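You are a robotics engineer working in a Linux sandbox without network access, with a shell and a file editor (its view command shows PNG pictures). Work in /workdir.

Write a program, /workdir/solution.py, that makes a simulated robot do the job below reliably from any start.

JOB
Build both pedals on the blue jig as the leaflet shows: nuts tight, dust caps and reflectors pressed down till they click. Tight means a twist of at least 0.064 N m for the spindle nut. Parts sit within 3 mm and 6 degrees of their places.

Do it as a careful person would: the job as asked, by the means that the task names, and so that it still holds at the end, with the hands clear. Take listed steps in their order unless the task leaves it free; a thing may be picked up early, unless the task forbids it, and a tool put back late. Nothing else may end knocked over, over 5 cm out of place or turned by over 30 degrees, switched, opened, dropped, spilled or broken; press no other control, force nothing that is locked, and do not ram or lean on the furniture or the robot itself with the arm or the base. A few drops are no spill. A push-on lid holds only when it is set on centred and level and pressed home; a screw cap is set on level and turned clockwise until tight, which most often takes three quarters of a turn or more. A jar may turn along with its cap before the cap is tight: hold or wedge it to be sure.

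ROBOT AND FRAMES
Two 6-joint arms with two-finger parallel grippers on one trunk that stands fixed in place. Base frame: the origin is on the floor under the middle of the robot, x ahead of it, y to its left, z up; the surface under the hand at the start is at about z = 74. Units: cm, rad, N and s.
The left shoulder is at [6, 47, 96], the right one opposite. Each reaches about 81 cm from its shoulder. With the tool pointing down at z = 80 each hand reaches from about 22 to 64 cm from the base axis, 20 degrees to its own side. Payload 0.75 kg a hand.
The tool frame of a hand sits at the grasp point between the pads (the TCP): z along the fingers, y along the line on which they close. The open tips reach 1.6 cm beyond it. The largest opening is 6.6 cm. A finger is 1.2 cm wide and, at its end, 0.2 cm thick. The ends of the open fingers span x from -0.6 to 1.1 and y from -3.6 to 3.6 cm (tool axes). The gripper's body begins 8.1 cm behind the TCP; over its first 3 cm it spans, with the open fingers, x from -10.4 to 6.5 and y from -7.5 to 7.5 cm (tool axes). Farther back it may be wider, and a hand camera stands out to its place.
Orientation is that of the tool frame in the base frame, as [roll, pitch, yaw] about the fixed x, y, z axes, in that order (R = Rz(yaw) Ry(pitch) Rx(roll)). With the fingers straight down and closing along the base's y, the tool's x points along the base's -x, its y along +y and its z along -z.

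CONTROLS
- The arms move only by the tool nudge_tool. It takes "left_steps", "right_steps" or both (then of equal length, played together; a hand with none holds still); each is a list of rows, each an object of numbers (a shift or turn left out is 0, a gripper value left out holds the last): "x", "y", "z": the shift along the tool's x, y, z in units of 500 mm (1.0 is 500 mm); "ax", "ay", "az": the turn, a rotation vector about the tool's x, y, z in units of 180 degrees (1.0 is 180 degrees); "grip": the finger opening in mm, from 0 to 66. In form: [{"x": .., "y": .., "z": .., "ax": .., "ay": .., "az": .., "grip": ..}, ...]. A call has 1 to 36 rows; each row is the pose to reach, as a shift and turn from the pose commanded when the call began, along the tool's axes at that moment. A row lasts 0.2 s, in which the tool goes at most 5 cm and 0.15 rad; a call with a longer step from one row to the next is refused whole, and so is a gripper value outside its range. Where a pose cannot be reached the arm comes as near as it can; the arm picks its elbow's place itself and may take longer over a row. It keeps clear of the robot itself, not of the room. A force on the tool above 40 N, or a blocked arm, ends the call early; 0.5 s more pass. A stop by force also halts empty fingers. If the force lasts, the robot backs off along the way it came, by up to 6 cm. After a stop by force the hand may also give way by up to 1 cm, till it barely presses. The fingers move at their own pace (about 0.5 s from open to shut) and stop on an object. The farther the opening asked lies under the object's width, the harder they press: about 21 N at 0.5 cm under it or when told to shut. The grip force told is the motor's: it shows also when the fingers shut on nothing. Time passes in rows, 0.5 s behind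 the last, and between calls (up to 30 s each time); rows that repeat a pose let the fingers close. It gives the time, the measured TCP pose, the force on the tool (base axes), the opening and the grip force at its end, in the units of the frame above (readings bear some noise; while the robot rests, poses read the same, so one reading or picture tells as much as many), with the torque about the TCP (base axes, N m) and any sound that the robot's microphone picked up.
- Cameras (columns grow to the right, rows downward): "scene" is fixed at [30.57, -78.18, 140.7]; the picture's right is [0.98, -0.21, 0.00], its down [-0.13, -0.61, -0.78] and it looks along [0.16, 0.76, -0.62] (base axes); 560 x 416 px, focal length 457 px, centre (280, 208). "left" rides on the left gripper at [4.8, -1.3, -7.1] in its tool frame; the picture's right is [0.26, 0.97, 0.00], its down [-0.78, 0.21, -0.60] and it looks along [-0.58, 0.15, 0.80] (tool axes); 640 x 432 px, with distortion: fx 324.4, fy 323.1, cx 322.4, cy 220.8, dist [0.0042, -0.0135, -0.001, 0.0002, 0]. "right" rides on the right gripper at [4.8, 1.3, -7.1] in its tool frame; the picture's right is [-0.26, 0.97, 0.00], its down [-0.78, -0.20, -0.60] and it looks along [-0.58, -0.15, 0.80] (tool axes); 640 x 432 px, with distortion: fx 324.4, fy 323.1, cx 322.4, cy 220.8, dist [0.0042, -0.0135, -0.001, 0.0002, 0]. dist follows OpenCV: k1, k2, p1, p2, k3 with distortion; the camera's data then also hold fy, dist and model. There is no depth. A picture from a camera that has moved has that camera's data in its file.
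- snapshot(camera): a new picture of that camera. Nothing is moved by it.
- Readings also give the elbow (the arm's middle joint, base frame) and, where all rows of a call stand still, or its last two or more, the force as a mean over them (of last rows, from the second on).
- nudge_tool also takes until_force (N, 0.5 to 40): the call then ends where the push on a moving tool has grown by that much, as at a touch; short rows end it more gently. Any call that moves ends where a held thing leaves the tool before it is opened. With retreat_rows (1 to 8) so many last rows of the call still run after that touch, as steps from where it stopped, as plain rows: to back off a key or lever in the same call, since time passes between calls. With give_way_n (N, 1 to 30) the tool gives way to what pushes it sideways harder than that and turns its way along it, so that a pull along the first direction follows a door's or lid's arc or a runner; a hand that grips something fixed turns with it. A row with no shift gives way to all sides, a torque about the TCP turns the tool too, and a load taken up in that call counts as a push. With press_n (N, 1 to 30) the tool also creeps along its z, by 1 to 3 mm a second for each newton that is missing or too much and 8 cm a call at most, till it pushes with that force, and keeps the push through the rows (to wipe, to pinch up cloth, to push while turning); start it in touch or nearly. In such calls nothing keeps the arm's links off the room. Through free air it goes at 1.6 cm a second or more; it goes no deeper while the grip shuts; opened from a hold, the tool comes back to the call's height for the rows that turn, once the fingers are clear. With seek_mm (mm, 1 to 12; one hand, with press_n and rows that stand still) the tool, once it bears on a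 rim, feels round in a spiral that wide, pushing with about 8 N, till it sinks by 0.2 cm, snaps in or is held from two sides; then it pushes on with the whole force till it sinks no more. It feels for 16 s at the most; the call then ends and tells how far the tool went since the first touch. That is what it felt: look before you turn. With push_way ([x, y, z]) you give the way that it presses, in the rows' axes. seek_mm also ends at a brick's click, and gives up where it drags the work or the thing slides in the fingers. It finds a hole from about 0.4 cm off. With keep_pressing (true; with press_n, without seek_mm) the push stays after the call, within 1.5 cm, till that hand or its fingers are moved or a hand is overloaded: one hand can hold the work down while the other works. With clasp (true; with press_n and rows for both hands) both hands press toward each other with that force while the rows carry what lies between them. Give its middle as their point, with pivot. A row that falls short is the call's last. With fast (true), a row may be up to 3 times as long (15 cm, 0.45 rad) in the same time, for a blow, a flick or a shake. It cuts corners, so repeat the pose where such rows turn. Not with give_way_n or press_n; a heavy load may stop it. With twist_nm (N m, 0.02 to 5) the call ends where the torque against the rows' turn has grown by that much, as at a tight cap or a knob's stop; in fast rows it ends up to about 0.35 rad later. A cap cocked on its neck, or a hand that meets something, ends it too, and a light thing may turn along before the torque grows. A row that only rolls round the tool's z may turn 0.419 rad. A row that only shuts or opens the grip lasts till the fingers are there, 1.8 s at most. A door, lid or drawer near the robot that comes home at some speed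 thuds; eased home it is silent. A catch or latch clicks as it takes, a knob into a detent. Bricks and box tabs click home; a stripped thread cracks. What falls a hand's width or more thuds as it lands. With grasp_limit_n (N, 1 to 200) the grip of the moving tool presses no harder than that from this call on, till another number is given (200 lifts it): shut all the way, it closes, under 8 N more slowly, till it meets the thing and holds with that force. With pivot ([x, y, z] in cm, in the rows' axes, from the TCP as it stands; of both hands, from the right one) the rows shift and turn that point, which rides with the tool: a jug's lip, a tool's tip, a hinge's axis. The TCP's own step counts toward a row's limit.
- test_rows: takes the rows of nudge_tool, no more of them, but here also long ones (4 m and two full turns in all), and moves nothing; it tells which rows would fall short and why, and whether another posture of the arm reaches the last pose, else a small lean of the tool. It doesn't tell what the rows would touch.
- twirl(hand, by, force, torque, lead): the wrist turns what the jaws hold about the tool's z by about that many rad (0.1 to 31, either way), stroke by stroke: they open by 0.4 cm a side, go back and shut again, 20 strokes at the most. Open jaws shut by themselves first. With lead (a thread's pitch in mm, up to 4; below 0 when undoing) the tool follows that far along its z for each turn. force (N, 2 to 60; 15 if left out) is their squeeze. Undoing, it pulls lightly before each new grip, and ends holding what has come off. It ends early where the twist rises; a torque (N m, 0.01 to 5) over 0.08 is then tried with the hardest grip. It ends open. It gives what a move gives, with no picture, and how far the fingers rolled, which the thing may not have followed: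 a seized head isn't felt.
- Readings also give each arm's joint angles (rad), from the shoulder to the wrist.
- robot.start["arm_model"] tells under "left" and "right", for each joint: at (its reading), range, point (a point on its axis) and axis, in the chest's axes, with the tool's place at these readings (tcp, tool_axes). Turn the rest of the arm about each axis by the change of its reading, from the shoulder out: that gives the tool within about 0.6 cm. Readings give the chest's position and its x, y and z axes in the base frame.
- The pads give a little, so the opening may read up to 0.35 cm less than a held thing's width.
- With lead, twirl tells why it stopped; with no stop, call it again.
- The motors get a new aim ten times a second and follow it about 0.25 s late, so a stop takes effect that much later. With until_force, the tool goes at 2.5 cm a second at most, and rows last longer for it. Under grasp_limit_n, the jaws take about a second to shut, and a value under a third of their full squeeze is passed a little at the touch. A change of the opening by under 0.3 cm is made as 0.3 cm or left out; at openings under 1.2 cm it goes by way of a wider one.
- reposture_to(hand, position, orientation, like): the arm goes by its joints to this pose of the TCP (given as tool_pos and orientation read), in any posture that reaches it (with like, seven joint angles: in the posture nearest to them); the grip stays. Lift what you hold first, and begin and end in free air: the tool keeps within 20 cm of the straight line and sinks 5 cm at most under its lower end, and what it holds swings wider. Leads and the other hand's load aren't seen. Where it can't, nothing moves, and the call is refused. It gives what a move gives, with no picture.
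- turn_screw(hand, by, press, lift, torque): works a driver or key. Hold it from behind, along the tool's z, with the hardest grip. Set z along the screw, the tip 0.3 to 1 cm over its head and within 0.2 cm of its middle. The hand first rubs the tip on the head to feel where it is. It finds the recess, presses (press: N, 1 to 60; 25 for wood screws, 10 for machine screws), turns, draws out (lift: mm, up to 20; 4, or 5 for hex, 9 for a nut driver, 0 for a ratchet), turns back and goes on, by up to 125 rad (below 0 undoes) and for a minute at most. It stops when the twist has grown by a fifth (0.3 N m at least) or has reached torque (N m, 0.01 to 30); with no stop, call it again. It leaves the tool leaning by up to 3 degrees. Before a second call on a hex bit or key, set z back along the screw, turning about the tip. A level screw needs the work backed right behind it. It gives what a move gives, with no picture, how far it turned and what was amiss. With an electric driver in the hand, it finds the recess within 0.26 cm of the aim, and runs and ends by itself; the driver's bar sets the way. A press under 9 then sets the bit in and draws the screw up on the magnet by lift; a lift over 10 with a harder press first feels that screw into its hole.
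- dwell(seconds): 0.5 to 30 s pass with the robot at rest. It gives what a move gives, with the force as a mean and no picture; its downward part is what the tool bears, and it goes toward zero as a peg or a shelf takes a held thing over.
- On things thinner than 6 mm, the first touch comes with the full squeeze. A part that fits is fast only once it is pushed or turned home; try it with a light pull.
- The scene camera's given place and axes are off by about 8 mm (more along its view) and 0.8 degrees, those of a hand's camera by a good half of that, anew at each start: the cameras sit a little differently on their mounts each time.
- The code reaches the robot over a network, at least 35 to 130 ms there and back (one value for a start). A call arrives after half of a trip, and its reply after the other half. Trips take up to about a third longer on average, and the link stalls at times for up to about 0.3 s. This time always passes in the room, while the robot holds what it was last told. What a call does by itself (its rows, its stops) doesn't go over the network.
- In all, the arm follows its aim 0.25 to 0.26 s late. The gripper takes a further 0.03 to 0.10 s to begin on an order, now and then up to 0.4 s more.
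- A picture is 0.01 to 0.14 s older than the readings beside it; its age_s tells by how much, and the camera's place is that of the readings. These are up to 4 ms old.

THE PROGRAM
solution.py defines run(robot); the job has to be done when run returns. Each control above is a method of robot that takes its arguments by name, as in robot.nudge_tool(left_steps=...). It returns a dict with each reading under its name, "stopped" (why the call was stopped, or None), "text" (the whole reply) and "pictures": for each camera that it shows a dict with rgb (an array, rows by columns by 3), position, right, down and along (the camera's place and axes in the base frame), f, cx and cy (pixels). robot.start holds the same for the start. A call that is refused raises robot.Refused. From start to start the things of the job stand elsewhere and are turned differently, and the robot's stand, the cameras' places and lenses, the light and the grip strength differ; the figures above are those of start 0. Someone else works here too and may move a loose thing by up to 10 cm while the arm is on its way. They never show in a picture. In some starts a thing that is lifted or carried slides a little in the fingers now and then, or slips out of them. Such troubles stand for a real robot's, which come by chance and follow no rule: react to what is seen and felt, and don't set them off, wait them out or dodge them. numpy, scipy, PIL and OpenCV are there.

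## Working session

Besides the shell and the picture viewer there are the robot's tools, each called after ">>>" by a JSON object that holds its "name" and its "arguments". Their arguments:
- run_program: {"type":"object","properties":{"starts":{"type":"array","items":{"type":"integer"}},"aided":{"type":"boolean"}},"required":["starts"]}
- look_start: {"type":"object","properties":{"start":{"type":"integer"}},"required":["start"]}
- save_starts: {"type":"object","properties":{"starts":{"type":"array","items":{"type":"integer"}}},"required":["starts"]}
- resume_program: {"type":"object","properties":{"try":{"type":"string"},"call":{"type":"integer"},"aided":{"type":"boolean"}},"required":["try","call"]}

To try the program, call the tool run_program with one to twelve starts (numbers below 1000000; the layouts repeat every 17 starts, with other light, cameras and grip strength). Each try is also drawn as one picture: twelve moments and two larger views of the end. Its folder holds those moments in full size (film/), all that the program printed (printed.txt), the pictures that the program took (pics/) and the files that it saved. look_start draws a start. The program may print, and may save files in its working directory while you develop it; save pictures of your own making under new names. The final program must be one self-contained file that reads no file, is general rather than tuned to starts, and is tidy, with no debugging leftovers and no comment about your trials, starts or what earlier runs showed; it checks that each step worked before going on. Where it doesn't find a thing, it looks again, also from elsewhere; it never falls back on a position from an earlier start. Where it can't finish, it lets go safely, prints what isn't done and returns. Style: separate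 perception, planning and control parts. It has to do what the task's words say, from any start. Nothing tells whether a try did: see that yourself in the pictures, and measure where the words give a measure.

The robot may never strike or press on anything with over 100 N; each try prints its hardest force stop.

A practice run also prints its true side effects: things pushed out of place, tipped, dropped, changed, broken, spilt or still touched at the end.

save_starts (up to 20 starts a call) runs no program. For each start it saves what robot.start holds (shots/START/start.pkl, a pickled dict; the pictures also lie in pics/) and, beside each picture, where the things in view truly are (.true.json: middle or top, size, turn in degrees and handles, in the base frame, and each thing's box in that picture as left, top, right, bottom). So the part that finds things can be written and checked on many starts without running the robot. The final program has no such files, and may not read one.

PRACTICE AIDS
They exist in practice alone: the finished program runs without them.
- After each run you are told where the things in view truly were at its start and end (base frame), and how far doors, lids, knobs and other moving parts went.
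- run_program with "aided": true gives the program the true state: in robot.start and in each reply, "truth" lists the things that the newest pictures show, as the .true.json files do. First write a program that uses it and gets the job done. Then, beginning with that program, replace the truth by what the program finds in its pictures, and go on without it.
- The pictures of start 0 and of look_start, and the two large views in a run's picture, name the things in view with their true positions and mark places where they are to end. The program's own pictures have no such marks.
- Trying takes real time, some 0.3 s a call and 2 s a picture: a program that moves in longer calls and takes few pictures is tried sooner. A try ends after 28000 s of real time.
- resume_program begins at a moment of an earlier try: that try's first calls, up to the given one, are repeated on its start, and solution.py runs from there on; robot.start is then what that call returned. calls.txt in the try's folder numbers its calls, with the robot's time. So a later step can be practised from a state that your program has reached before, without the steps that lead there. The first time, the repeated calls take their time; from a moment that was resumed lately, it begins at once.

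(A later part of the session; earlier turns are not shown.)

```bash
cd /workdir && cat src/pa_job.py dev/rec.py dev/only_survey.py dev/fake.py dev/vs.py mk.sh
```

```text
# ======================================================================================
# The job
# ======================================================================================

class Job:
    """Takes the leaflet's steps in their order, each on both pedals."""

    STEPS = ('spindle', 'seal', 'inner bearing', 'body', 'outer bearing', 'washer', 'nut', 'cap', 'reflector')
    LOOKOUTS = ((42, 45), (41, 24), (40, 4), (61, 4), (62, 25), (62, 46))
    IN_LINE = math.pi / 2

    def __init__(self, robot):
        self.robot, self.scene = robot, Scene(robot)
        self.planner = Planner(self.scene)
        self.workers = {hand: Worker(robot, self.scene, self.planner, hand) for hand in self.scene.hands}
        self.places, self.surveys, self.crooked = [], 0, []

    def use(self, hand):
        """The worker of a hand, with the other hand out of its way."""
        for worker in self.workers.values():
            if worker.hand is not hand:
                worker.park()
        return self.workers[hand]

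    def attempt(self, action, *arguments):
        """Tries an action until it works, a few times at most; tells whether it did."""
        for _ in range(6):
            try:
                action(*arguments)
                return True
            except (Mishap, self.robot.Refused) as mishap:
                print(f'Mishap: {mishap}.')
        return False

    # ----- finding things

    def view_of(self, point, distance, sight=-EZ, hands=None):
        hand, tool = self.planner.vantage(point, distance, sight, hands)
        worker = self.use(hand)
        worker.travel(tool, None if worker.load else 6.6)
        return worker.look() if self.scene.fixed else self.scene.view(hand)

    def survey(self):
        """Views of the whole table from above; each round looks from a little elsewhere."""
        sight = -EZ + 0.45 * rz(2.1 * self.surveys) @ EX * (self.surveys > 0)
        self.surveys += 1
        views = []
        for hand, (x, y) in itertools.product(self.scene.hands, self.LOOKOUTS):
            with contextlib.suppress(Mishap):
                views.append(self.view_of(np.array([x, y * hand.side, TABLE]), 32, sight, [hand]))
        return views

    def explore(self):
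        """Finds everything, and gives each pedal the parts on its own side."""
        scene = self.scene
        scene.fixed = []
        views = self.survey()
        with scene.recalling():
            if not scene.lay_out(views):
                raise Mishap('the jig and the trays were not found')
            for part in scene.parts:
                if part.state == 'lost':
                    scene.spot(part, views)
        for part in scene.parts:
            if part.state == 'lost':
                with contextlib.suppress(Mishap):
                    self.find(part, False)
        for kind in self.STEPS:
            parts = sorted((part for part in scene.parts if part.name == kind), key=lambda part: -part.position[1])
            wanted = itertools.product(scene.pedals.values(), (1, -1) if kind == 'reflector' else (0,))
            self.places += [Place(pedal, kind, part, end) for (pedal, end), part in zip(wanted, parts)]

    def find(self, part, nearby=True):
        """Looks for a lost part where it was last, and then everywhere."""
        last = np.array([*part.centre[:2], TABLE])
        for distance, sight in ((24, -EZ), (22, -EZ + 0.6 * EY), (22, -EZ - 0.6 * EY))[:3 * nearby]:
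            with contextlib.suppress(Mishap):
                if self.scene.spot(part, [self.view_of(last, distance, sight)], last, 25):
                    return
        views = self.survey()
        with self.scene.recalling():
            found = self.scene.spot(part, views)
        if not found:
            raise Mishap(f'the {part.name} was not found')

    # ----- the steps

    def build(self, place):
        """Brings a part to its place and does what makes it stay there."""
        part, pedal = place.part, place.pedal
        for _ in range(8):
            if part.state != 'built':
                self.bring(place)
        if part.state != 'built':
            raise Mishap(f'the {part.name} does not get to its place')
        if place.kind == 'body':
            pedal.body = part
            self.turn(pedal, self.IN_LINE)
        elif place.kind == 'nut':
            hand, axes = self.planner.fingertips(apply(pedal.sway.pose, (NUT_HOME + 0.6) * EZ), 0.3, 2.3,
                                                 (0, -STROKE / 2, -STROKE), skip=[part])
            try:
                self.use(hand).tighten(part, pedal, axes)
            finally:
                self.workers[hand].back_off(4)
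        elif place.kind in ('cap', 'reflector'):
            self.press(place)
        place.done = True

    def bring(self, place):
        """Takes a part one leg nearer to its place."""
        part = place.part
        if part.state != 'held':
            for lost in self.scene.parts:
                if lost.state == 'lost' and lost is not part and lost.position.any():
                    with contextlib.suppress(Mishap):
                        self.find(lost)
            if part.state == 'lost':
                self.find(part, part.position.any())
            if place.end:
                self.present(place)
            leg = self.planner.plan(place)
            self.use(leg.hand).inspect(part, leg.grasp)
            leg = self.planner.plan(place)
            self.use(leg.hand).pick(part, leg.grasp)
        leg = self.planner.plan(place)
        if leg.final:
            self.use(leg.hand).insert(place, leg.target)
        else:
            self.use(leg.hand).set_down(leg.target)

    def present(self, place):
        """Turns the body, if a reflector can't be put well into its channel as it stands."""
        body, costs = place.pedal.body, {}
        now = body.local
        for by in np.arange(-170, 181, 10) * DEG:
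            body.local = now @ pose(axes=rz(by))
            if by == 0 or costs.get(0, np.inf) > 5:
                with contextlib.suppress(Mishap):
                    costs[by] = self.planner.plan(place, direct=True).cost + (by != 0) * (3 + abs(by))
        body.local = now
        if costs and min(costs, key=costs.get):
            self.turn(place.pedal, place.pedal.yaw + min(costs, key=costs.get), 2 * math.pi, 7 * DEG)

    def turn(self, pedal, yaw, period=math.pi, tolerance=2.5 * DEG):
        """Pushes a body round until it has a yaw."""
        for _ in range(10):
            by = wrap(yaw - pedal.yaw, period)
            if abs(by) < tolerance:
                return
            by /= math.ceil(abs(by) / (65 * DEG))
            hand, end, axes = self.planner.sweep(pedal.body, by)
            self.use(hand).sweep(pedal.body, by, end, axes)
        raise Mishap('the body does not turn as it should')

    def press(self, place):
        """Presses a cap or a reflector home."""
        part, pedal = place.part, place.pedal
        length = math.atan2(part.pose[1, 1], part.pose[0, 1])
        hand, axes = self.planner.fingertips(apply(part.pose, (part.shape.points[:, 2].max() + 0.4) * EZ), 0.02, 0, (0,),
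                                             lambda azimuth: abs(place.end) * (wrap(azimuth - length, math.pi) / 0.4) ** 2, [part])
        if not self.use(hand).press(part, axes, pedal.seat.position):
            raise Mishap(f'the {part.name} does not click')
        part.local[2, 3] = REFLECTOR_HOME if place.end else CAP_HOME

    def straighten(self, pedal):
        """Sees that a body is in line with the jig."""
        pedal.body.loosen(spread(0, [0, 0, 4]))
        self.view_of(pedal.body.centre, 20)
        self.turn(pedal, self.IN_LINE)

    def work(self):
        for worker in self.workers.values():
            self.attempt(worker.park)
        if not self.places and not self.attempt(self.explore):
            return
        for k, place in enumerate(self.places):
            if not place.done and all(one.done or one.end for one in self.places[:k] if one.pedal is place.pedal):
                self.attempt(self.build, place)
                self.attempt(self.empty_hands)
        self.crooked = [pedal for pedal in self.scene.pedals.values() if pedal.body and not self.attempt(self.straighten, pedal)]

    def empty_hands(self):
        for worker in self.workers.values():
            if worker.load:
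                worker.set_down(self.planner.parking(worker.load))

    def finish(self):
        """Lets go, takes the hands clear and tells what is not done."""
        self.attempt(self.empty_hands)
        for worker in self.workers.values():
            self.attempt(worker.park)
        undone = [str(place) for place in self.places if not place.done] if self.places else ['the whole job']
        undone += ['bringing a body in line with the jig'] * len(self.crooked)
        print('Not done: ' + ', '.join(undone) + '.' if undone else 'Both pedals are built.')


def run(robot):
    job = Job(robot)
    try:
        job.work()
    finally:
        job.finish()


# ---- development only ----
import pickle, time, sys, types, os, traceback
np.set_printoptions(suppress=True, precision=2, linewidth=200)
LOG = open('log.txt', 'a', buffering=1)
def say(*a): print('#%d' % REC.count, *a, file=LOG)
class Recorder:
    def __init__(s, robot, first=0): s.r, s.start, s.Refused, s.count, s.clock, s.calls = robot, robot.start, robot.Refused, first, 0, open('calls.pkl', 'wb')
    def __getattr__(s, name):
        if name.startswith('__'): raise AttributeError(name)
        def call(**kw):
            out = getattr(s.r, name)(**kw); s.count += 1; s.clock = out.get('clock', s.clock); s.last = out
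            slim = dict(out, pictures={k: {a: b for a, b in p.items() if a != 'rgb'} for k, p in out.get('pictures', {}).items()}); slim.pop('text', None)
            pickle.dump((s.count, name, kw, slim), s.calls); s.calls.flush()
            if out.get('stopped'): say('STOP', out['stopped'])
            for k in out:
                if 'hear' in k or 'reach' in k: say(k, out[k])
            return out
        return call
class _P(pickle.Pickler):
    def persistent_id(s, o):
        if isinstance(o, Recorder): return 'robot'
        if isinstance(o, type) and globals().get(o.__name__) is o and o.__name__ not in ('ConvexHull', 'Rotation'): return 'class ' + o.__name__
        for k, v in SHAPES.items():
            if o is v: return 'shape ' + k
def checkpoint(job):
    os.makedirs('ck', exist_ok=True)
    with open('ck/%d.pkl' % REC.count, 'wb') as f: _P(f).dump(job)
def restore(path, robot):
    class U(pickle.Unpickler):
        def persistent_load(s, k): return robot if k == 'robot' else globals()[k[6:]] if k.startswith('class') else SHAPES[k[6:]]
    return U(open(path, 'rb')).load()
def draw(view):
    os.makedirs('v', exist_ok=True); zero = view.belief.zero()
    cv2.imwrite('v/%d.jpg' % view.number, view.rgb[..., ::-1], [cv2.IMWRITE_JPEG_QUALITY, 96])
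    pts = [view._motion(o, zero)[0] for o in view.outlines([t for t in view.things if t.name != 'tray' or 1], zero, 4.0)]
    np.save('v/%d.npy' % view.number, np.vstack(pts).astype(np.float32) if pts else np.zeros((0, 2)))
def hook(cls, name, before=None, after=None):
    inner = cls.__dict__[name]; static = isinstance(inner, staticmethod); inner = getattr(cls, name)
    def f(*a, **k):
        if before: before(*a, **k)
        r = inner(*a, **k)
        if after: after(r, *a, **k)
        return r
    setattr(cls, name, staticmethod(f) if static else f)
def att(T): return 'az %.0f lean %.0f at %s' % (math.atan2(T[1, 2], T[0, 2]) / DEG, math.atan2(-T[2, 0], -T[2, 2]) / DEG, T[:3, 3].round(1))
def where(p): return '%s %s %s tilt %.0f yaw %.0f' % (p.name, p.state, p.centre.round(1), angle_between(p.axis, EZ) / DEG, math.atan2(p.pose[1, 0], p.pose[0, 0]) / DEG)
def instrument():
    def numbered(r, scene, hand): r.number = REC.count; r.notes = []
    hook(Scene, 'view', after=numbered)
    hook(View, 'fit', after=lambda r, v, things, *a: hasattr(v, 'notes') and v.count and v.notes.append('%s %.2f/%d' % (things[0].name[:5], r, v.count)))
    hook(View, 'track', after=lambda r, v, t, *a: say('  track %s %.2f/%d' % (t.name, r, v.count), (t.local[:3, 3], turn_vector(t.local[:3, :3]) / DEG) if t.parent and t.state == 'held' else where(t)) or (t.state != 'held' and draw(v)))
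    hook(Worker, 'look', after=lambda v, w, *a: (say('  look', w.hand.name, *v.notes), draw(v)))
    hook(Scene, 'spot', after=lambda r, s, p, views, *a: (say('spot', r, where(p), views[-1].notes[-1:]), [draw(v.recall(s.things)) for v in views]))
    hook(Planner, 'plan', after=lambda l, s, place, direct=False: direct or say('plan %.1f' % l.cost, l.hand.name, 'final' if l.final else 'REST', 'pt', l.grasp.point, 'skew %.0f' % (l.grasp.skew / DEG), att(place.part.pose @ l.grasp.tool), '->', att(l.target @ l.grasp.tool)))
    hook(Worker, '_feel', after=lambda r, w, place: say(' feel', r[0][:2] * 10, 'h %.2f' % r[1], 'F', w.hand.force))
    hook(Worker, '_sink', after=lambda r, w, place, *a: say(' sunk to %.2f' % w._offset(place)[1], 'F', w.hand.force))
    hook(Worker, 'settle', after=lambda r, w, T, pt, *a: say('  settled', (apply(w.hand.tool.pose, pt) - apply(T, pt)) * 10, 'F', w.hand.force))
    hook(Arm, 'grip', after=lambda r, a, o, *x, **k: say('  grip', o, 'gap', a.hand.gap, 'N', a.hand.squeeze, 'Fz', a.hand.force[2], 'tz', a.hand.torque[2]))
    hook(Arm, 'push', after=lambda r, a, T, pt, way, fs: say(' push', max(fs), r, (apply(a.hand.tool.pose, pt) - apply(T, pt)) * 10, 'F', a.hand.force, 'gap', a.hand.gap))
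    hook(Arm, 'follow', after=lambda r, a, path, **k: len(path) == 3 and k.get('rest') == 0 and 1.1 < a.hand.gap < 1.6 and say('  turn gap', a.hand.gap, 'tz', a.hand.torque[2], 'F', a.hand.force))
    for n in ('inspect', 'pick', 'insert', 'set_down', 'press', 'sweep', 'tighten'): hook(Worker, n, before=lambda w, *a, n=n: say(n.upper(), w.hand.name))
    hook(Worker, 'sweep', after=lambda r, w, body, by, *a: say('swept by %.0f' % (by / DEG), where(body)))
    hook(Job, 'find', before=lambda j, p, *a: say('FIND', where(p)))
    hook(Job, 'build', before=lambda j, place: (say('== BUILD', place, 't=%.0f cpu=%.0f' % (REC.clock, time.process_time())), checkpoint(j)))
    hook(Job, 'explore', after=lambda r, j: (say('jig', j.scene.jig.position, 'leaflet', j.scene.leaflet.position), checkpoint(j)))
    def mishap(s, *a): Exception.__init__(s, *a); say('MISHAP', *a)
    Mishap.__init__ = mishap
class Halt(Exception): pass
def run(robot):
    global REC
    REC = Recorder(robot); instrument(); path = globals().get('RESUME')
    if path: REC.count = int(os.path.basename(path)[:-4])
    job = restore(path, REC) if path else Job(REC)
    if 'prepare' in globals(): prepare(job)
    try: job.work()
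    except Halt: pass
    except Exception: say(traceback.format_exc()); print(traceback.format_exc()[-600:])
    say('END t=%.0f cpu=%.0f' % (REC.clock, time.process_time())); checkpoint(job); job.finish()
def prepare(job):
    def stop(*a): raise Halt
    hook(Job, 'build', before=stop)
"""a kinematic stand-in for the robot, to catch plain bugs offline"""
import sys, os, pickle, glob, time
os.makedirs('/workdir/tmp/fake', exist_ok=True); os.chdir('/workdir/tmp/fake')
exec(compile(open('/workdir/solution.py').read(), 'solution.py', 'exec'))
class Fake:
    class Refused(Exception): pass
    def __init__(s, n):
        s.start = pickle.load(open(f'/workdir/shots/{n}/start.pkl', 'rb')); s.state = dict(s.start); s.cmd = {}
        for h in ('left', 'right'): s.cmd[h] = pose(s.start[h + '_tool_pos'], Rotation.from_euler('xyz', s.start[h + '_orientation']).as_matrix())
        s.mount = {h: inverse(s.cmd[h]) @ camera_pose(s.start['pictures'][h]) for h in s.cmd}; s.t = 0
    def nudge_tool(s, **k):
        h = 'left' if 'left_steps' in k else 'right'; r = k[h + '_steps'][-1]; s.t += .5 + .2 * len(k[h + '_steps'])
        T = s.cmd[h] = s.cmd[h] @ pose(50 * np.array([r[a] for a in 'xyz']), turn(math.pi * np.array([r['a' + a] for a in 'xyz'])))
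        s.state.update({h + '_tool_pos': T[:3, 3], h + '_orientation': Rotation.from_matrix(T[:3, :3]).as_euler('xyz'), 'stopped': None, 'clock': s.t})
        if 'grip' in r: s.state[h + '_finger_gap'] = r['grip'] / 10
        return dict(s.state)
    def snapshot(s, camera):
        C = s.cmd[camera] @ s.mount[camera]; p = dict(s.start['pictures'][camera], position=C[:3, 3], right=C[:3, 0], down=C[:3, 1], along=C[:3, 2])
        return dict(s.state, pictures={camera: p})
if __name__ == '__main__':
    REC = Recorder(Fake(int(sys.argv[1]))); job = Job(REC); t = time.time()
    hook(Scene, 'view', after=lambda v, s, h: print(att(h.tool.pose), 'cam', v.camera.position, v.camera.axis, h.joints, REC.clock))
    for w in job.workers.values(): w.park()
    job.survey(); job.survey(); print(time.time() - t)
"""vs.py RUN cols scale name[:x,y,w,h] ...   (crop in picture px; 'r' prefix = no overlay)"""
import sys, cv2, numpy as np, glob, os
if os.path.exists('/workdir/tmp/a.png'): os.remove('/workdir/tmp/a.png')
run = sorted(glob.glob(f'/workdir/runs/{sys.argv[1]}' + ('' if 'start' in sys.argv[1] else '*')))[-1]; cols, sc = int(sys.argv[2]), float(sys.argv[3]); ims = []; crop = None
names = sys.argv[4:] or sorted((os.path.basename(f)[:-4] for f in glob.glob(run + '/v/*.jpg')), key=int)
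for a in names:
    n, *c = a.split(':'); crop = list(map(int, c[0].split(','))) if c and c[0] else None if c else crop
    im = cv2.imread(f"{run}/v/{n.lstrip('r')}.jpg"); im = ((im / 255.) ** .72 * 255).astype(np.uint8); x, y, w, h = crop or (0, 0, 640, 432)
    im = cv2.resize(im[y:y + h, x:x + w], None, fx=sc, fy=sc, interpolation=cv2.INTER_CUBIC if sc > 1 else cv2.INTER_AREA)
    if n[0] != 'r':
        for p in np.load(f'{run}/v/{n}.npy'): cv2.circle(im, tuple((((p - [x, y] + .5) * sc - .5) * 16).astype(int).tolist()), 10 if sc > 1 else 6, (0, 255, 255), -1, cv2.LINE_AA, 4)
    cv2.putText(im, n, (3, 13), 0, .45, (0, 0, 255), 1, 16); ims.append(im)
h, w = max(i.shape[0] for i in ims), max(i.shape[1] for i in ims)
W = np.zeros((h * ((len(ims) + cols - 1) // cols), w * cols, 3), np.uint8)
for j, im in enumerate(ims): W[j // cols * h:j // cols * h + im.shape[0], j % cols * w:j % cols * w + im.shape[1]] = im
cv2.imwrite('/workdir/tmp/a.png', W)
#!/bin/bash
cd /workdir; cat src/p*.py dev/rec.py "$@" > solution.py; python -c "import ast;ast.parse(open('solution.py').read())"
```

>>> {"name": "run_program", "arguments": {"starts": [0,1,2,3,4,5,6,7,8]}}

```text
start 0: the program ran to its end; ended at 63 s after 28 calls; force stops 0; side effects: none; picture: runs/035_start0/film.png
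truly, at the start (base frame, cm): pedal spindle middle [50.8, 17.9, 81.7], turned -96.0 degrees; dust seal middle [35.7, 19.4, 76.4], turned -96.0 degrees; inner bearing middle [36.3, 25.1, 76.5], turned -96.0 degrees; pedal body middle [55.4, 38.2, 79.8], turned -166.0 degrees; outer bearing middle [36.8, 30.9, 76.5], turned -96.0 degrees; spindle washer middle [37.4, 36.7, 76.4], turned -96.0 degrees; pedal spindle middle [64.0, -16.2, 81.7], turned -88.0 degrees; dust seal middle [48.8, -16.8, 76.4], turned -88.0 degrees; inner bearing middle [49.0, -22.6, 76.5], turned -88.0 degrees; pedal body middle [43.6, -5.1, 78.4], turned 61.0 degrees; outer bearing middle [49.2, -28.4, 76.5], turned -88.0 degrees; spindle washer middle [49.4, -34.2, 76.4], turned -88.0 degrees; spindle nut middle [42.9, 18.7, 76.6], turned -96.0 degrees; dust cap middle [45.2, 44.1, 75.0], turned 4.0 degrees; pedal reflector middle [44.0, 30.4, 78.5], turned -96.0 degrees; pedal reflector middle [44.6, 36.2, 78.5], turned -96.0 degrees
truly, at the end (base frame, cm): pedal spindle middle [50.8, 17.9, 81.7], turned -96.0 degrees; dust seal middle [35.7, 19.4, 76.4], turned -96.0 degrees; inner bearing middle [36.3, 25.1, 76.5], turned -96.0 degrees; pedal body middle [55.4, 38.2, 79.8], turned -166.0 degrees; spindle washer middle [37.4, 36.7, 76.4], turned -96.0 degrees; pedal spindle middle [64.0, -16.2, 81.7], turned -88.0 degrees; dust seal middle [48.8, -16.8, 76.4], turned -88.0 degrees; inner bearing middle [49.0, -22.6, 76.5], turned -88.0 degrees; pedal body middle [43.6, -5.1, 78.4], turned 61.0 degrees; outer bearing middle [49.2, -28.4, 76.5], turned -88.0 degrees; spindle washer middle [49.4, -34.2, 76.4], turned -88.0 degrees; dust cap middle [45.2, 44.1, 75.0], turned 4.0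 degrees; pedal reflector middle [44.0, 30.4, 78.5], turned -96.0 degrees; pedal reflector middle [44.6, 36.2, 78.5], turned -96.0 degrees; spindle nut middle [56.0, -16.6, 76.6], turned -88.0 degrees; dust cap middle [54.4, -41.9, 75.0], turned -5.0 degrees
Not done: the left pedal's spindle, the right pedal's spindle, the left pedal's seal, the right pedal's seal, the left pedal's inner bearing, the right pedal's inner bearing, the left pedal's body, the right pedal's body, the left pedal's outer bearing, the right pedal's outer bearing, the left pedal's washer, the right pedal's washer, the left pedal's nut, the right pedal's nut, the left pedal's cap, the right pedal's cap, the left pedal's reflector, the left pedal's reflector, the right pedal's reflector, the right pedal's reflector.

start 1: the program ran to its end; ended at 63 s after 28 calls; force stops 0; side effects: none; picture: runs/035_start1/film.png
truly, at the start (base frame, cm): pedal spindle middle [68.1, 23.3, 81.7], turned -74.0 degrees; dust seal middle [53.5, 19.2, 76.4], turned -74.0 degrees; inner bearing middle [51.9, 24.8, 76.5], turned -74.0 degrees; pedal body middle [38.6, 30.1, 78.4], turned -2.0 degrees; outer bearing middle [50.4, 30.4, 76.5], turned -74.0 degrees; pedal spindle middle [63.8, -21.8, 81.7], turned -93.0 degrees; dust seal middle [48.6, -20.9, 76.4], turned -93.0 degrees; inner bearing middle [48.3, -26.7, 76.5], turned -93.0 degrees; pedal body middle [38.2, -9.6, 78.4], turned -80.0 degrees; outer bearing middle [47.9, -32.5, 76.5], turned -93.0 degrees; spindle washer middle [47.6, -38.3, 76.4], turned -93.0 degrees; spindle nut middle [60.4, 21.2, 76.6], turned -74.0 degrees; dust cap middle [45.0, 5.4, 75.0], turned 13.0 degrees; pedal reflector middle [57.2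, 32.5, 78.5], turned -74.0 degrees; pedal reflector middle [55.7, 38.1, 78.5], turned -74.0 degrees; spindle nut middle [55.8, -21.3, 76.6], turned -93.0 degrees
truly, at the end (base frame, cm): pedal spindle middle [68.1, 23.3, 81.7], turned -74.0 degrees; dust seal middle [53.5, 19.2, 76.4], turned -74.0 degrees; inner bearing middle [51.9, 24.8, 76.5], turned -74.0 degrees; pedal body middle [38.6, 30.1, 78.4], turned -2.0 degrees; outer bearing middle [50.4, 30.4, 76.5], turned -74.0 degrees; pedal spindle middle [63.8, -21.8, 81.7], turned -93.0 degrees; dust seal middle [48.6, -20.9, 76.4], turned -93.0 degrees; inner bearing middle [48.3, -26.7, 76.5], turned -93.0 degrees; pedal body middle [38.2, -9.6, 78.4], turned -80.0 degrees; outer bearing middle [47.9, -32.5, 76.5], turned -93.0 degrees; spindle washer middle [47.6, -38.3, 76.4], turned -93.0 degrees; spindle nut middle [60.4, 21.2, 76.6], turned -74.0 degrees; dust cap middle [45.0, 5.4, 75.0], turned 13.0 degrees; pedal reflector middle [57.2, 32.5, 78.5], turned -74.0 degrees; pedal reflector middle [55.7, 38.1, 78.5], turned -74.0 degrees; spindle nut middle [55.8, -21.3, 76.6], turned -93.0 degrees
Not done: the left pedal's spindle, the right pedal's spindle, the left pedal's seal, the right pedal's seal, the left pedal's inner bearing, the right pedal's inner bearing, the left pedal's body, the right pedal's body, the left pedal's outer bearing, the right pedal's outer bearing, the left pedal's washer, the right pedal's washer, the left pedal's nut, the right pedal's nut, the left pedal's cap, the right pedal's cap, the left pedal's reflector, the left pedal's reflector, the right pedal's reflector, the right pedal's reflector.

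start 2: the program ran to its end; ended at 63 s after 28 calls; force stops 0; side effects: none; picture: runs/035_start2/film.png
truly, at the start (base frame, cm): pedal spindle middle [60.6, 19.7, 81.7], turned -83.0 degrees; dust seal middle [45.5, 17.9, 76.4], turned -83.0 degrees; inner bearing middle [44.8, 23.7, 76.5], turned -83.0 degrees; pedal body middle [48.7, 10.3, 78.4], turned 106.0 degrees; outer bearing middle [44.2, 29.5, 76.5], turned -83.0 degrees; spindle washer middle [43.5, 35.2, 76.4], turned -83.0 degrees; pedal spindle middle [62.2, -18.8, 81.7], turned -84.0 degrees; dust seal middle [47.1, -20.5, 76.4], turned -84.0 degrees; inner bearing middle [47.8, -26.2, 76.5], turned -84.0 degrees; pedal body middle [39.5, -9.9, 78.4], turned 33.0 degrees; outer bearing middle [48.4, -32.0, 76.5], turned -84.0 degrees; spindle nut middle [52.6, 18.8, 76.6], turned -83.0 degrees; dust cap middle [65.6, 7.1, 75.0], turned -22.0 degrees; pedal reflector middle [51.3, 30.5, 78.5], turned -83.0 degrees; pedal reflector middle [50.6, 36.2, 78.5], turned -83.0 degrees; spindle nut middle [54.3, -19.7, 76.6], turned -84.0 degrees
truly, at the end (base frame, cm): pedal spindle middle [60.6, 19.7, 81.7], turned -83.0 degrees; dust seal middle [45.5, 17.9, 76.4], turned -83.0 degrees; inner bearing middle [44.8, 23.7, 76.5], turned -83.0 degrees; pedal body middle [48.7, 10.3, 78.4], turned 106.0 degrees; outer bearing middle [44.2, 29.5, 76.5], turned -83.0 degrees; spindle washer middle [43.5, 35.2, 76.4], turned -83.0 degrees; pedal spindle middle [62.2, -18.8, 81.7], turned -84.0 degrees; dust seal middle [47.1, -20.5, 76.4], turned -84.0 degrees; inner bearing middle [47.8, -26.2, 76.5], turned -84.0 degrees; pedal body middle [39.5, -9.9, 78.4], turned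 33.0 degrees; spindle nut middle [52.6, 18.8, 76.6], turned -83.0 degrees; dust cap middle [65.6, 7.1, 75.0], turned -22.0 degrees; pedal reflector middle [51.3, 30.5, 78.5], turned -83.0 degrees; pedal reflector middle [50.6, 36.2, 78.5], turned -83.0 degrees; dust cap middle [41.8, 4.7, 75.0], turned -5.0 degrees; pedal reflector middle [55.6, -31.4, 78.5], turned -84.0 degrees
Not done: the left pedal's spindle, the right pedal's spindle, the left pedal's seal, the right pedal's seal, the left pedal's inner bearing, the right pedal's inner bearing, the left pedal's body, the right pedal's body, the left pedal's outer bearing, the right pedal's outer bearing, the left pedal's washer, the right pedal's washer, the left pedal's nut, the right pedal's nut, the left pedal's cap, the right pedal's cap, the left pedal's reflector, the left pedal's reflector, the right pedal's reflector, the right pedal's reflector.

start 3: the program ran to its end; ended at 65 s after 28 calls; force stops 0; side effects: none; picture: runs/035_start3/film.png
truly, at the start (base frame, cm): pedal spindle middle [67.4, 22.5, 81.7], turned -70.0 degrees; dust seal middle [53.1, 17.3, 76.4], turned -70.0 degrees; inner bearing middle [51.1, 22.8, 76.5], turned -70.0 degrees; pedal body middle [63.3, 0.9, 78.4], turned -170.0 degrees; outer bearing middle [49.1, 28.3, 76.5], turned -70.0 degrees; spindle washer middle [47.2, 33.7, 76.4], turned -70.0 degrees; pedal spindle middle [58.8, -20.4, 81.7], turned -87.0 degrees; dust seal middle [43.6, -21.1, 76.4], turned -87.0 degrees; inner bearing middle [43.9, -26.9, 76.5], turned -87.0 degrees; pedal body middle [45.6, -48.9, 78.4], turned 145.0 degrees; outer bearing middle [44.2, -32.7, 76.5], turned -87.0 degrees; spindle washer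 middle [44.5, -38.5, 76.4], turned -87.0 degrees; spindle nut middle [59.8, 19.8, 76.6], turned -70.0 degrees; dust cap middle [38.8, 36.1, 75.0], turned 31.0 degrees; pedal reflector middle [55.9, 30.9, 78.5], turned -70.0 degrees; pedal reflector middle [53.9, 36.3, 78.5], turned -70.0 degrees
truly, at the end (base frame, cm): pedal spindle middle [67.4, 22.5, 81.7], turned -70.0 degrees; dust seal middle [53.1, 17.3, 76.4], turned -70.0 degrees; inner bearing middle [51.1, 22.8, 76.5], turned -70.0 degrees; pedal body middle [63.3, 0.9, 78.4], turned -170.0 degrees; outer bearing middle [49.1, 28.3, 76.5], turned -70.0 degrees; pedal spindle middle [58.8, -20.4, 81.7], turned -87.0 degrees; dust seal middle [43.6, -21.1, 76.4], turned -87.0 degrees; inner bearing middle [43.9, -26.9, 76.5], turned -87.0 degrees; pedal body middle [45.6, -48.9, 78.4], turned 145.0 degrees; outer bearing middle [44.2, -32.7, 76.5], turned -87.0 degrees; spindle washer middle [44.5, -38.5, 76.4], turned -87.0 degrees; spindle nut middle [59.8, 19.8, 76.6], turned -70.0 degrees; dust cap middle [38.8, 36.1, 75.0], turned 31.0 degrees; pedal reflector middle [55.9, 30.9, 78.5], turned -70.0 degrees; pedal reflector middle [53.9, 36.3, 78.5], turned -70.0 degrees; spindle nut middle [50.8, -20.8, 76.6], turned -87.0 degrees
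Not done: the left pedal's spindle, the right pedal's spindle, the left pedal's seal, the right pedal's seal, the left pedal's inner bearing, the right pedal's inner bearing, the left pedal's body, the right pedal's body, the left pedal's outer bearing, the right pedal's outer bearing, the left pedal's washer, the right pedal's washer, the left pedal's nut, the right pedal's nut, the left pedal's cap, the right pedal's cap, the left pedal's reflector, the left pedal's reflector, the right pedal's reflector, the right pedal's reflector.

start 4: the program ran to its end; ended at 62 s after 28 calls; force stops 0; side effects: none; picture: runs/035_start4/film.png
truly, at the start (base frame, cm): pedal spindle middle [57.6, 22.6, 81.7], turned -105.0 degrees; dust seal middle [43.0, 26.5, 76.4], turned -105.0 degrees; inner bearing middle [44.5, 32.1, 76.5], turned -105.0 degrees; pedal body middle [67.6, 4.1, 78.4], turned 121.0 degrees; outer bearing middle [46.0, 37.7, 76.5], turned -105.0 degrees; spindle washer middle [47.5, 43.3, 76.4], turned -105.0 degrees; pedal spindle middle [64.0, -19.2, 81.7], turned -101.0 degrees; dust seal middle [49.0, -16.4, 76.4], turned -101.0 degrees; inner bearing middle [47.9, -22.1, 76.5], turned -101.0 degrees; pedal body middle [64.2, -34.1, 79.8], turned 47.0 degrees; outer bearing middle [46.9, -27.8, 76.5], turned -101.0 degrees; spindle washer middle [45.8, -33.5, 76.4], turned -101.0 degrees; spindle nut middle [49.9, 24.7, 76.6], turned -105.0 degrees; dust cap middle [38.5, 13.1, 75.0], turned 104.0 degrees; pedal reflector middle [53.0, 36.1, 78.5], turned -105.0 degrees; pedal reflector middle [54.5, 41.7, 78.5], turned -105.0 degrees
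truly, at the end (base frame, cm): pedal spindle middle [57.6, 22.6, 81.7], turned -105.0 degrees; dust seal middle [43.0, 26.5, 76.4], turned -105.0 degrees; inner bearing middle [44.5, 32.1, 76.5], turned -105.0 degrees; pedal body middle [67.6, 4.1, 78.4], turned 121.0 degrees; outer bearing middle [46.0, 37.7, 76.5], turned -105.0 degrees; spindle washer middle [47.5, 43.3, 76.4], turned -105.0 degrees; pedal spindle middle [64.0, -19.2, 81.7], turned -101.0 degrees; dust seal middle [49.0, -16.4, 76.4], turned -101.0 degrees; inner bearing middle [47.9, -22.1, 76.5], turned -101.0 degrees; pedal body middle [64.2, -34.1, 79.8], turned 47.0 degrees; outer bearing middle [46.9, -27.8, 76.5], turned -101.0 degrees; spindle washer middle [45.8, -33.5, 76.4], turned -101.0 degrees; spindle nut middle [49.9, 24.7, 76.6], turned -105.0 degrees; dust cap middle [38.5, 13.1, 75.0], turned 104.0 degrees; pedal reflector middle [53.0, 36.1, 78.5], turned -105.0 degrees; pedal reflector middle [54.5, 41.7, 78.5], turned -105.0 degrees
Not done: the left pedal's spindle, the right pedal's spindle, the left pedal's seal, the right pedal's seal, the left pedal's inner bearing, the right pedal's inner bearing, the left pedal's body, the right pedal's body, the left pedal's outer bearing, the right pedal's outer bearing, the left pedal's washer, the right pedal's washer, the left pedal's nut, the right pedal's nut, the left pedal's cap, the right pedal's cap, the left pedal's reflector, the left pedal's reflector, the right pedal's reflector, the right pedal's reflector.

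start 5: the program ran to its end; ended at 62 s after 28 calls; force stops 0; side effects: none; picture: runs/035_start5/film.png
truly, at the start (base frame, cm): pedal spindle middle [65.3, 20.9, 81.7], turned -91.0 degrees; dust seal middle [50.1, 21.1, 76.4], turned -91.0 degrees; inner bearing middle [50.1, 26.9, 76.5], turned -91.0 degrees; pedal body middle [66.8, 38.7, 79.8], turned 150.0 degrees; outer bearing middle [50.2, 32.7, 76.5], turned -91.0 degrees; spindle washer middle [50.2, 38.5, 76.4], turned -91.0 degrees; pedal spindle middle [50.1, -15.8, 81.7], turned -96.0 degrees; dust seal middle [35.0, -14.2, 76.4], turned -96.0 degrees; inner bearing middle [34.4, -20.0, 76.5], turned -96.0 degrees; pedal body middle [38.5, -42.7, 75.1], turned -179.0 degrees; outer bearing middle [33.8, -25.7, 76.5], turned -96.0 degrees; spindle washer middle [33.2, -31.5, 76.4], turned -96.0 degrees; spindle nut middle [57.3, 21.0, 76.6], turned -91.0 degrees; dust cap middle [40.3, 27.4, 75.0], turned -63.0 degrees; pedal reflector middle [57.4, 32.8, 78.5], turned -91.0 degrees; pedal reflector middle [57.4, 38.6, 78.5], turned -91.0 degrees
truly, at the end (base frame, cm): pedal spindle middle [65.3, 20.9, 81.7], turned -91.0 degrees; pedal body middle [66.8, 38.7, 79.8], turned 150.0 degrees; spindle washer middle [50.2, 38.5, 76.4], turned -91.0 degrees; pedal spindle middle [50.1, -15.8, 81.7], turned -96.0 degrees; inner bearing middle [34.4, -20.0, 76.5], turned -96.0 degrees; pedal body middle [38.5, -42.7, 75.1], turned -179.0 degrees; spindle nut middle [57.3, 21.0, 76.6], turned -91.0 degrees; dust cap middle [40.3, 27.4, 75.0], turned -63.0 degrees; pedal reflector middle [57.4, 32.8, 78.5], turned -91.0 degrees; pedal reflector middle [57.4, 38.6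, 78.5], turned -91.0 degrees; pedal parts board middle [42.0, -23.8, 76.2], turned -96.0 degrees
Not done: the left pedal's spindle, the right pedal's spindle, the left pedal's seal, the right pedal's seal, the left pedal's inner bearing, the right pedal's inner bearing, the left pedal's body, the right pedal's body, the left pedal's outer bearing, the right pedal's outer bearing, the left pedal's washer, the right pedal's washer, the left pedal's nut, the right pedal's nut, the left pedal's cap, the right pedal's cap, the left pedal's reflector, the left pedal's reflector, the right pedal's reflector, the right pedal's reflector.

start 6: the program ran to its end; ended at 62 s after 28 calls; force stops 0; side effects: none; picture: runs/035_start6/film.png
truly, at the start (base frame, cm): pedal spindle middle [50.3, 19.9, 81.7], turned -97.0 degrees; dust seal middle [35.2, 21.7, 76.4], turned -97.0 degrees; inner bearing middle [36.0, 27.5, 76.5], turned -97.0 degrees; pedal body middle [69.4, 21.3, 78.4], turned 95.0 degrees; outer bearing middle [36.7, 33.2, 76.5], turned -97.0 degrees; spindle washer middle [37.4, 39.0, 76.4], turned -97.0 degrees; pedal spindle middle [52.2, -17.3, 81.7], turned -72.0 degrees; dust seal middle [37.7, -21.9, 76.4], turned -72.0 degrees; inner bearing middle [39.5, -27.5, 76.5], turned -72.0 degrees; pedal body middle [56.8, -23.3, 79.8], turned 32.0 degrees; outer bearing middle [41.2, -33.0, 76.5], turned -72.0 degrees; spindle washer middle [43.0, -38.5, 76.4], turned -72.0 degrees; spindle nut middle [42.4, 20.8, 76.6], turned -97.0 degrees; dust cap middle [45.4, 3.5, 75.0], turned -179.0 degrees; pedal reflector middle [43.8, 32.5, 78.5], turned -97.0 degrees; pedal reflector middle [44.5, 38.3, 78.5], turned -97.0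 degrees
truly, at the end (base frame, cm): pedal spindle middle [50.3, 19.9, 81.7], turned -97.0 degrees; dust seal middle [35.2, 21.7, 76.4], turned -97.0 degrees; pedal body middle [69.4, 21.3, 78.4], turned 95.0 degrees; spindle washer middle [37.4, 39.0, 76.4], turned -97.0 degrees; pedal spindle middle [52.2, -17.3, 81.7], turned -72.0 degrees; inner bearing middle [39.5, -27.5, 76.5], turned -72.0 degrees; pedal body middle [56.8, -23.3, 79.8], turned 32.0 degrees; spindle nut middle [42.4, 20.8, 76.6], turned -97.0 degrees; pedal reflector middle [44.5, 38.3, 78.5], turned -97.0 degrees; dust cap middle [51.5, -10.6, 75.4], turned 53.0 degrees; pedal reflector middle [48.1, -31.0, 78.5], turned -72.0 degrees; pedal reflector middle [49.9, -36.5, 78.5], turned -72.0 degrees; pedal parts board middle [44.3, 29.5, 76.2], turned -97.0 degrees; pedal parts board middle [48.0, -27.9, 76.2], turned -72.0 degrees
Not done: the left pedal's spindle, the right pedal's spindle, the left pedal's seal, the right pedal's seal, the left pedal's inner bearing, the right pedal's inner bearing, the left pedal's body, the right pedal's body, the left pedal's outer bearing, the right pedal's outer bearing, the left pedal's washer, the right pedal's washer, the left pedal's nut, the right pedal's nut, the left pedal's cap, the right pedal's cap, the left pedal's reflector, the left pedal's reflector, the right pedal's reflector, the right pedal's reflector.

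start 7: the program ran to its end; ended at 63 s after 28 calls; force stops 0; side effects: none; picture: runs/035_start7/film.png
truly, at the start (base frame, cm): pedal spindle middle [63.8, 16.9, 81.7], turned -97.0 degrees; dust seal middle [48.7, 18.7, 76.4], turned -97.0 degrees; inner bearing middle [49.4, 24.5, 76.5], turned -97.0 degrees; pedal body middle [50.5, 46.3, 78.4], turned -74.0 degrees; outer bearing middle [50.1, 30.3, 76.5], turned -97.0 degrees; spindle washer middle [50.8, 36.0, 76.4], turned -97.0 degrees; pedal spindle middle [65.9, -14.3, 81.7], turned -91.0 degrees; dust seal middle [50.7, -14.1, 76.4], turned -91.0 degrees; inner bearing middle [50.6, -19.9, 76.5], turned -91.0 degrees; pedal body middle [55.3, -40.2, 78.4], turned 56.0 degrees; outer bearing middle [50.5, -25.7, 76.5], turned -91.0 degrees; spindle washer middle [50.5, -31.5, 76.4], turned -91.0 degrees; spindle nut middle [55.9, 17.9, 76.6], turned -97.0 degrees; dust cap middle [40.9, 16.4, 75.0], turned -35.0 degrees; pedal reflector middle [57.3, 29.6, 78.5], turned -97.0 degrees; pedal reflector middle [58.0, 35.4, 78.5], turned -97.0 degrees
truly, at the end (base frame, cm): pedal spindle middle [63.8, 16.9, 81.7], turned -97.0 degrees; dust seal middle [48.7, 18.7, 76.4], turned -97.0 degrees; inner bearing middle [49.4, 24.5, 76.5], turned -97.0 degrees; pedal body middle [50.5, 46.3, 78.4], turned -74.0 degrees; outer bearing middle [50.1, 30.3, 76.5], turned -97.0 degrees; spindle washer middle [50.8, 36.0, 76.4], turned -97.0 degrees; pedal spindle middle [65.9, -14.3, 81.7], turned -91.0 degrees; dust seal middle [50.7, -14.1, 76.4], turned -91.0 degrees; inner bearing middle [50.6, -19.9, 76.5], turned -91.0 degrees; pedal body middle [55.3, -40.2, 78.4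], turned 56.0 degrees; outer bearing middle [50.5, -25.7, 76.5], turned -91.0 degrees; spindle washer middle [50.5, -31.5, 76.4], turned -91.0 degrees; spindle nut middle [55.9, 17.9, 76.6], turned -97.0 degrees; dust cap middle [40.9, 16.4, 75.0], turned -35.0 degrees; pedal reflector middle [57.3, 29.6, 78.5], turned -97.0 degrees; pedal reflector middle [58.0, 35.4, 78.5], turned -97.0 degrees
Not done: the left pedal's spindle, the right pedal's spindle, the left pedal's seal, the right pedal's seal, the left pedal's inner bearing, the right pedal's inner bearing, the left pedal's body, the right pedal's body, the left pedal's outer bearing, the right pedal's outer bearing, the left pedal's washer, the right pedal's washer, the left pedal's nut, the right pedal's nut, the left pedal's cap, the right pedal's cap, the left pedal's reflector, the left pedal's reflector, the right pedal's reflector, the right pedal's reflector.

start 8: the program ran to its end; ended at 62 s after 28 calls; force stops 0; side effects: none; picture: runs/035_start8/film.png
truly, at the start (base frame, cm): pedal spindle middle [50.4, 10.6, 81.7], turned -89.0 degrees; dust seal middle [35.2, 10.5, 76.4], turned -89.0 degrees; inner bearing middle [35.2, 16.3, 76.5], turned -89.0 degrees; pedal body middle [46.0, 31.8, 79.8], turned 174.0 degrees; outer bearing middle [35.1, 22.1, 76.5], turned -89.0 degrees; spindle washer middle [35.1, 27.9, 76.4], turned -89.0 degrees; pedal spindle middle [55.4, -26.6, 81.7], turned -96.0 degrees; dust seal middle [40.3, -24.9, 76.4], turned -96.0 degrees; inner bearing middle [39.6, -30.7, 76.5], turned -96.0 degrees; pedal body middle [56.0, -53.3, 78.4], turned 166.0 degrees; outer bearing middle [39.0, -36.4, 76.5], turned -96.0 degrees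; spindle washer middle [38.4, -42.2, 76.4], turned -96.0 degrees; spindle nut middle [42.4, 10.5, 76.6], turned -89.0 degrees; dust cap middle [45.4, -1.0, 75.0], turned -67.0 degrees; pedal reflector middle [42.3, 22.3, 78.5], turned -89.0 degrees; pedal reflector middle [42.3, 28.1, 78.5], turned -89.0 degrees
truly, at the end (base frame, cm): pedal spindle middle [50.4, 10.6, 81.7], turned -89.0 degrees; dust seal middle [35.2, 10.5, 76.4], turned -89.0 degrees; inner bearing middle [35.2, 16.3, 76.5], turned -89.0 degrees; pedal body middle [46.0, 31.8, 79.8], turned 174.0 degrees; outer bearing middle [35.1, 22.1, 76.5], turned -89.0 degrees; inner bearing middle [39.6, -30.7, 76.5], turned -96.0 degrees; pedal body middle [56.0, -53.3, 78.4], turned 166.0 degrees; outer bearing middle [39.0, -36.4, 76.5], turned -96.0 degrees; spindle washer middle [38.4, -42.2, 76.4], turned -96.0 degrees; spindle nut middle [42.4, 10.5, 76.6], turned -89.0 degrees; dust cap middle [45.4, -1.0, 75.0], turned -67.0 degrees; pedal reflector middle [42.3, 22.3, 78.5], turned -89.0 degrees; pedal reflector middle [42.3, 28.1, 78.5], turned -89.0 degrees; pedal reflector middle [45.5, -43.2, 78.5], turned -96.0 degrees; pedal parts board middle [47.3, -34.5, 76.2], turned -96.0 degrees; pedal parts board middle [43.2, 19.3, 76.2], turned -89.0 degrees
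Not done: the left pedal's spindle, the right pedal's spindle, the left pedal's seal, the right pedal's seal, the left pedal's inner bearing, the right pedal's inner bearing, the left pedal's body, the right pedal's body, the left pedal's outer bearing, the right pedal's outer bearing, the left pedal's washer, the right pedal's washer, the left pedal's nut, the right pedal's nut, the left pedal's cap, the right pedal's cap, the left pedal's reflector, the left pedal's reflector, the right pedal's reflector, the right pedal's reflector.
```

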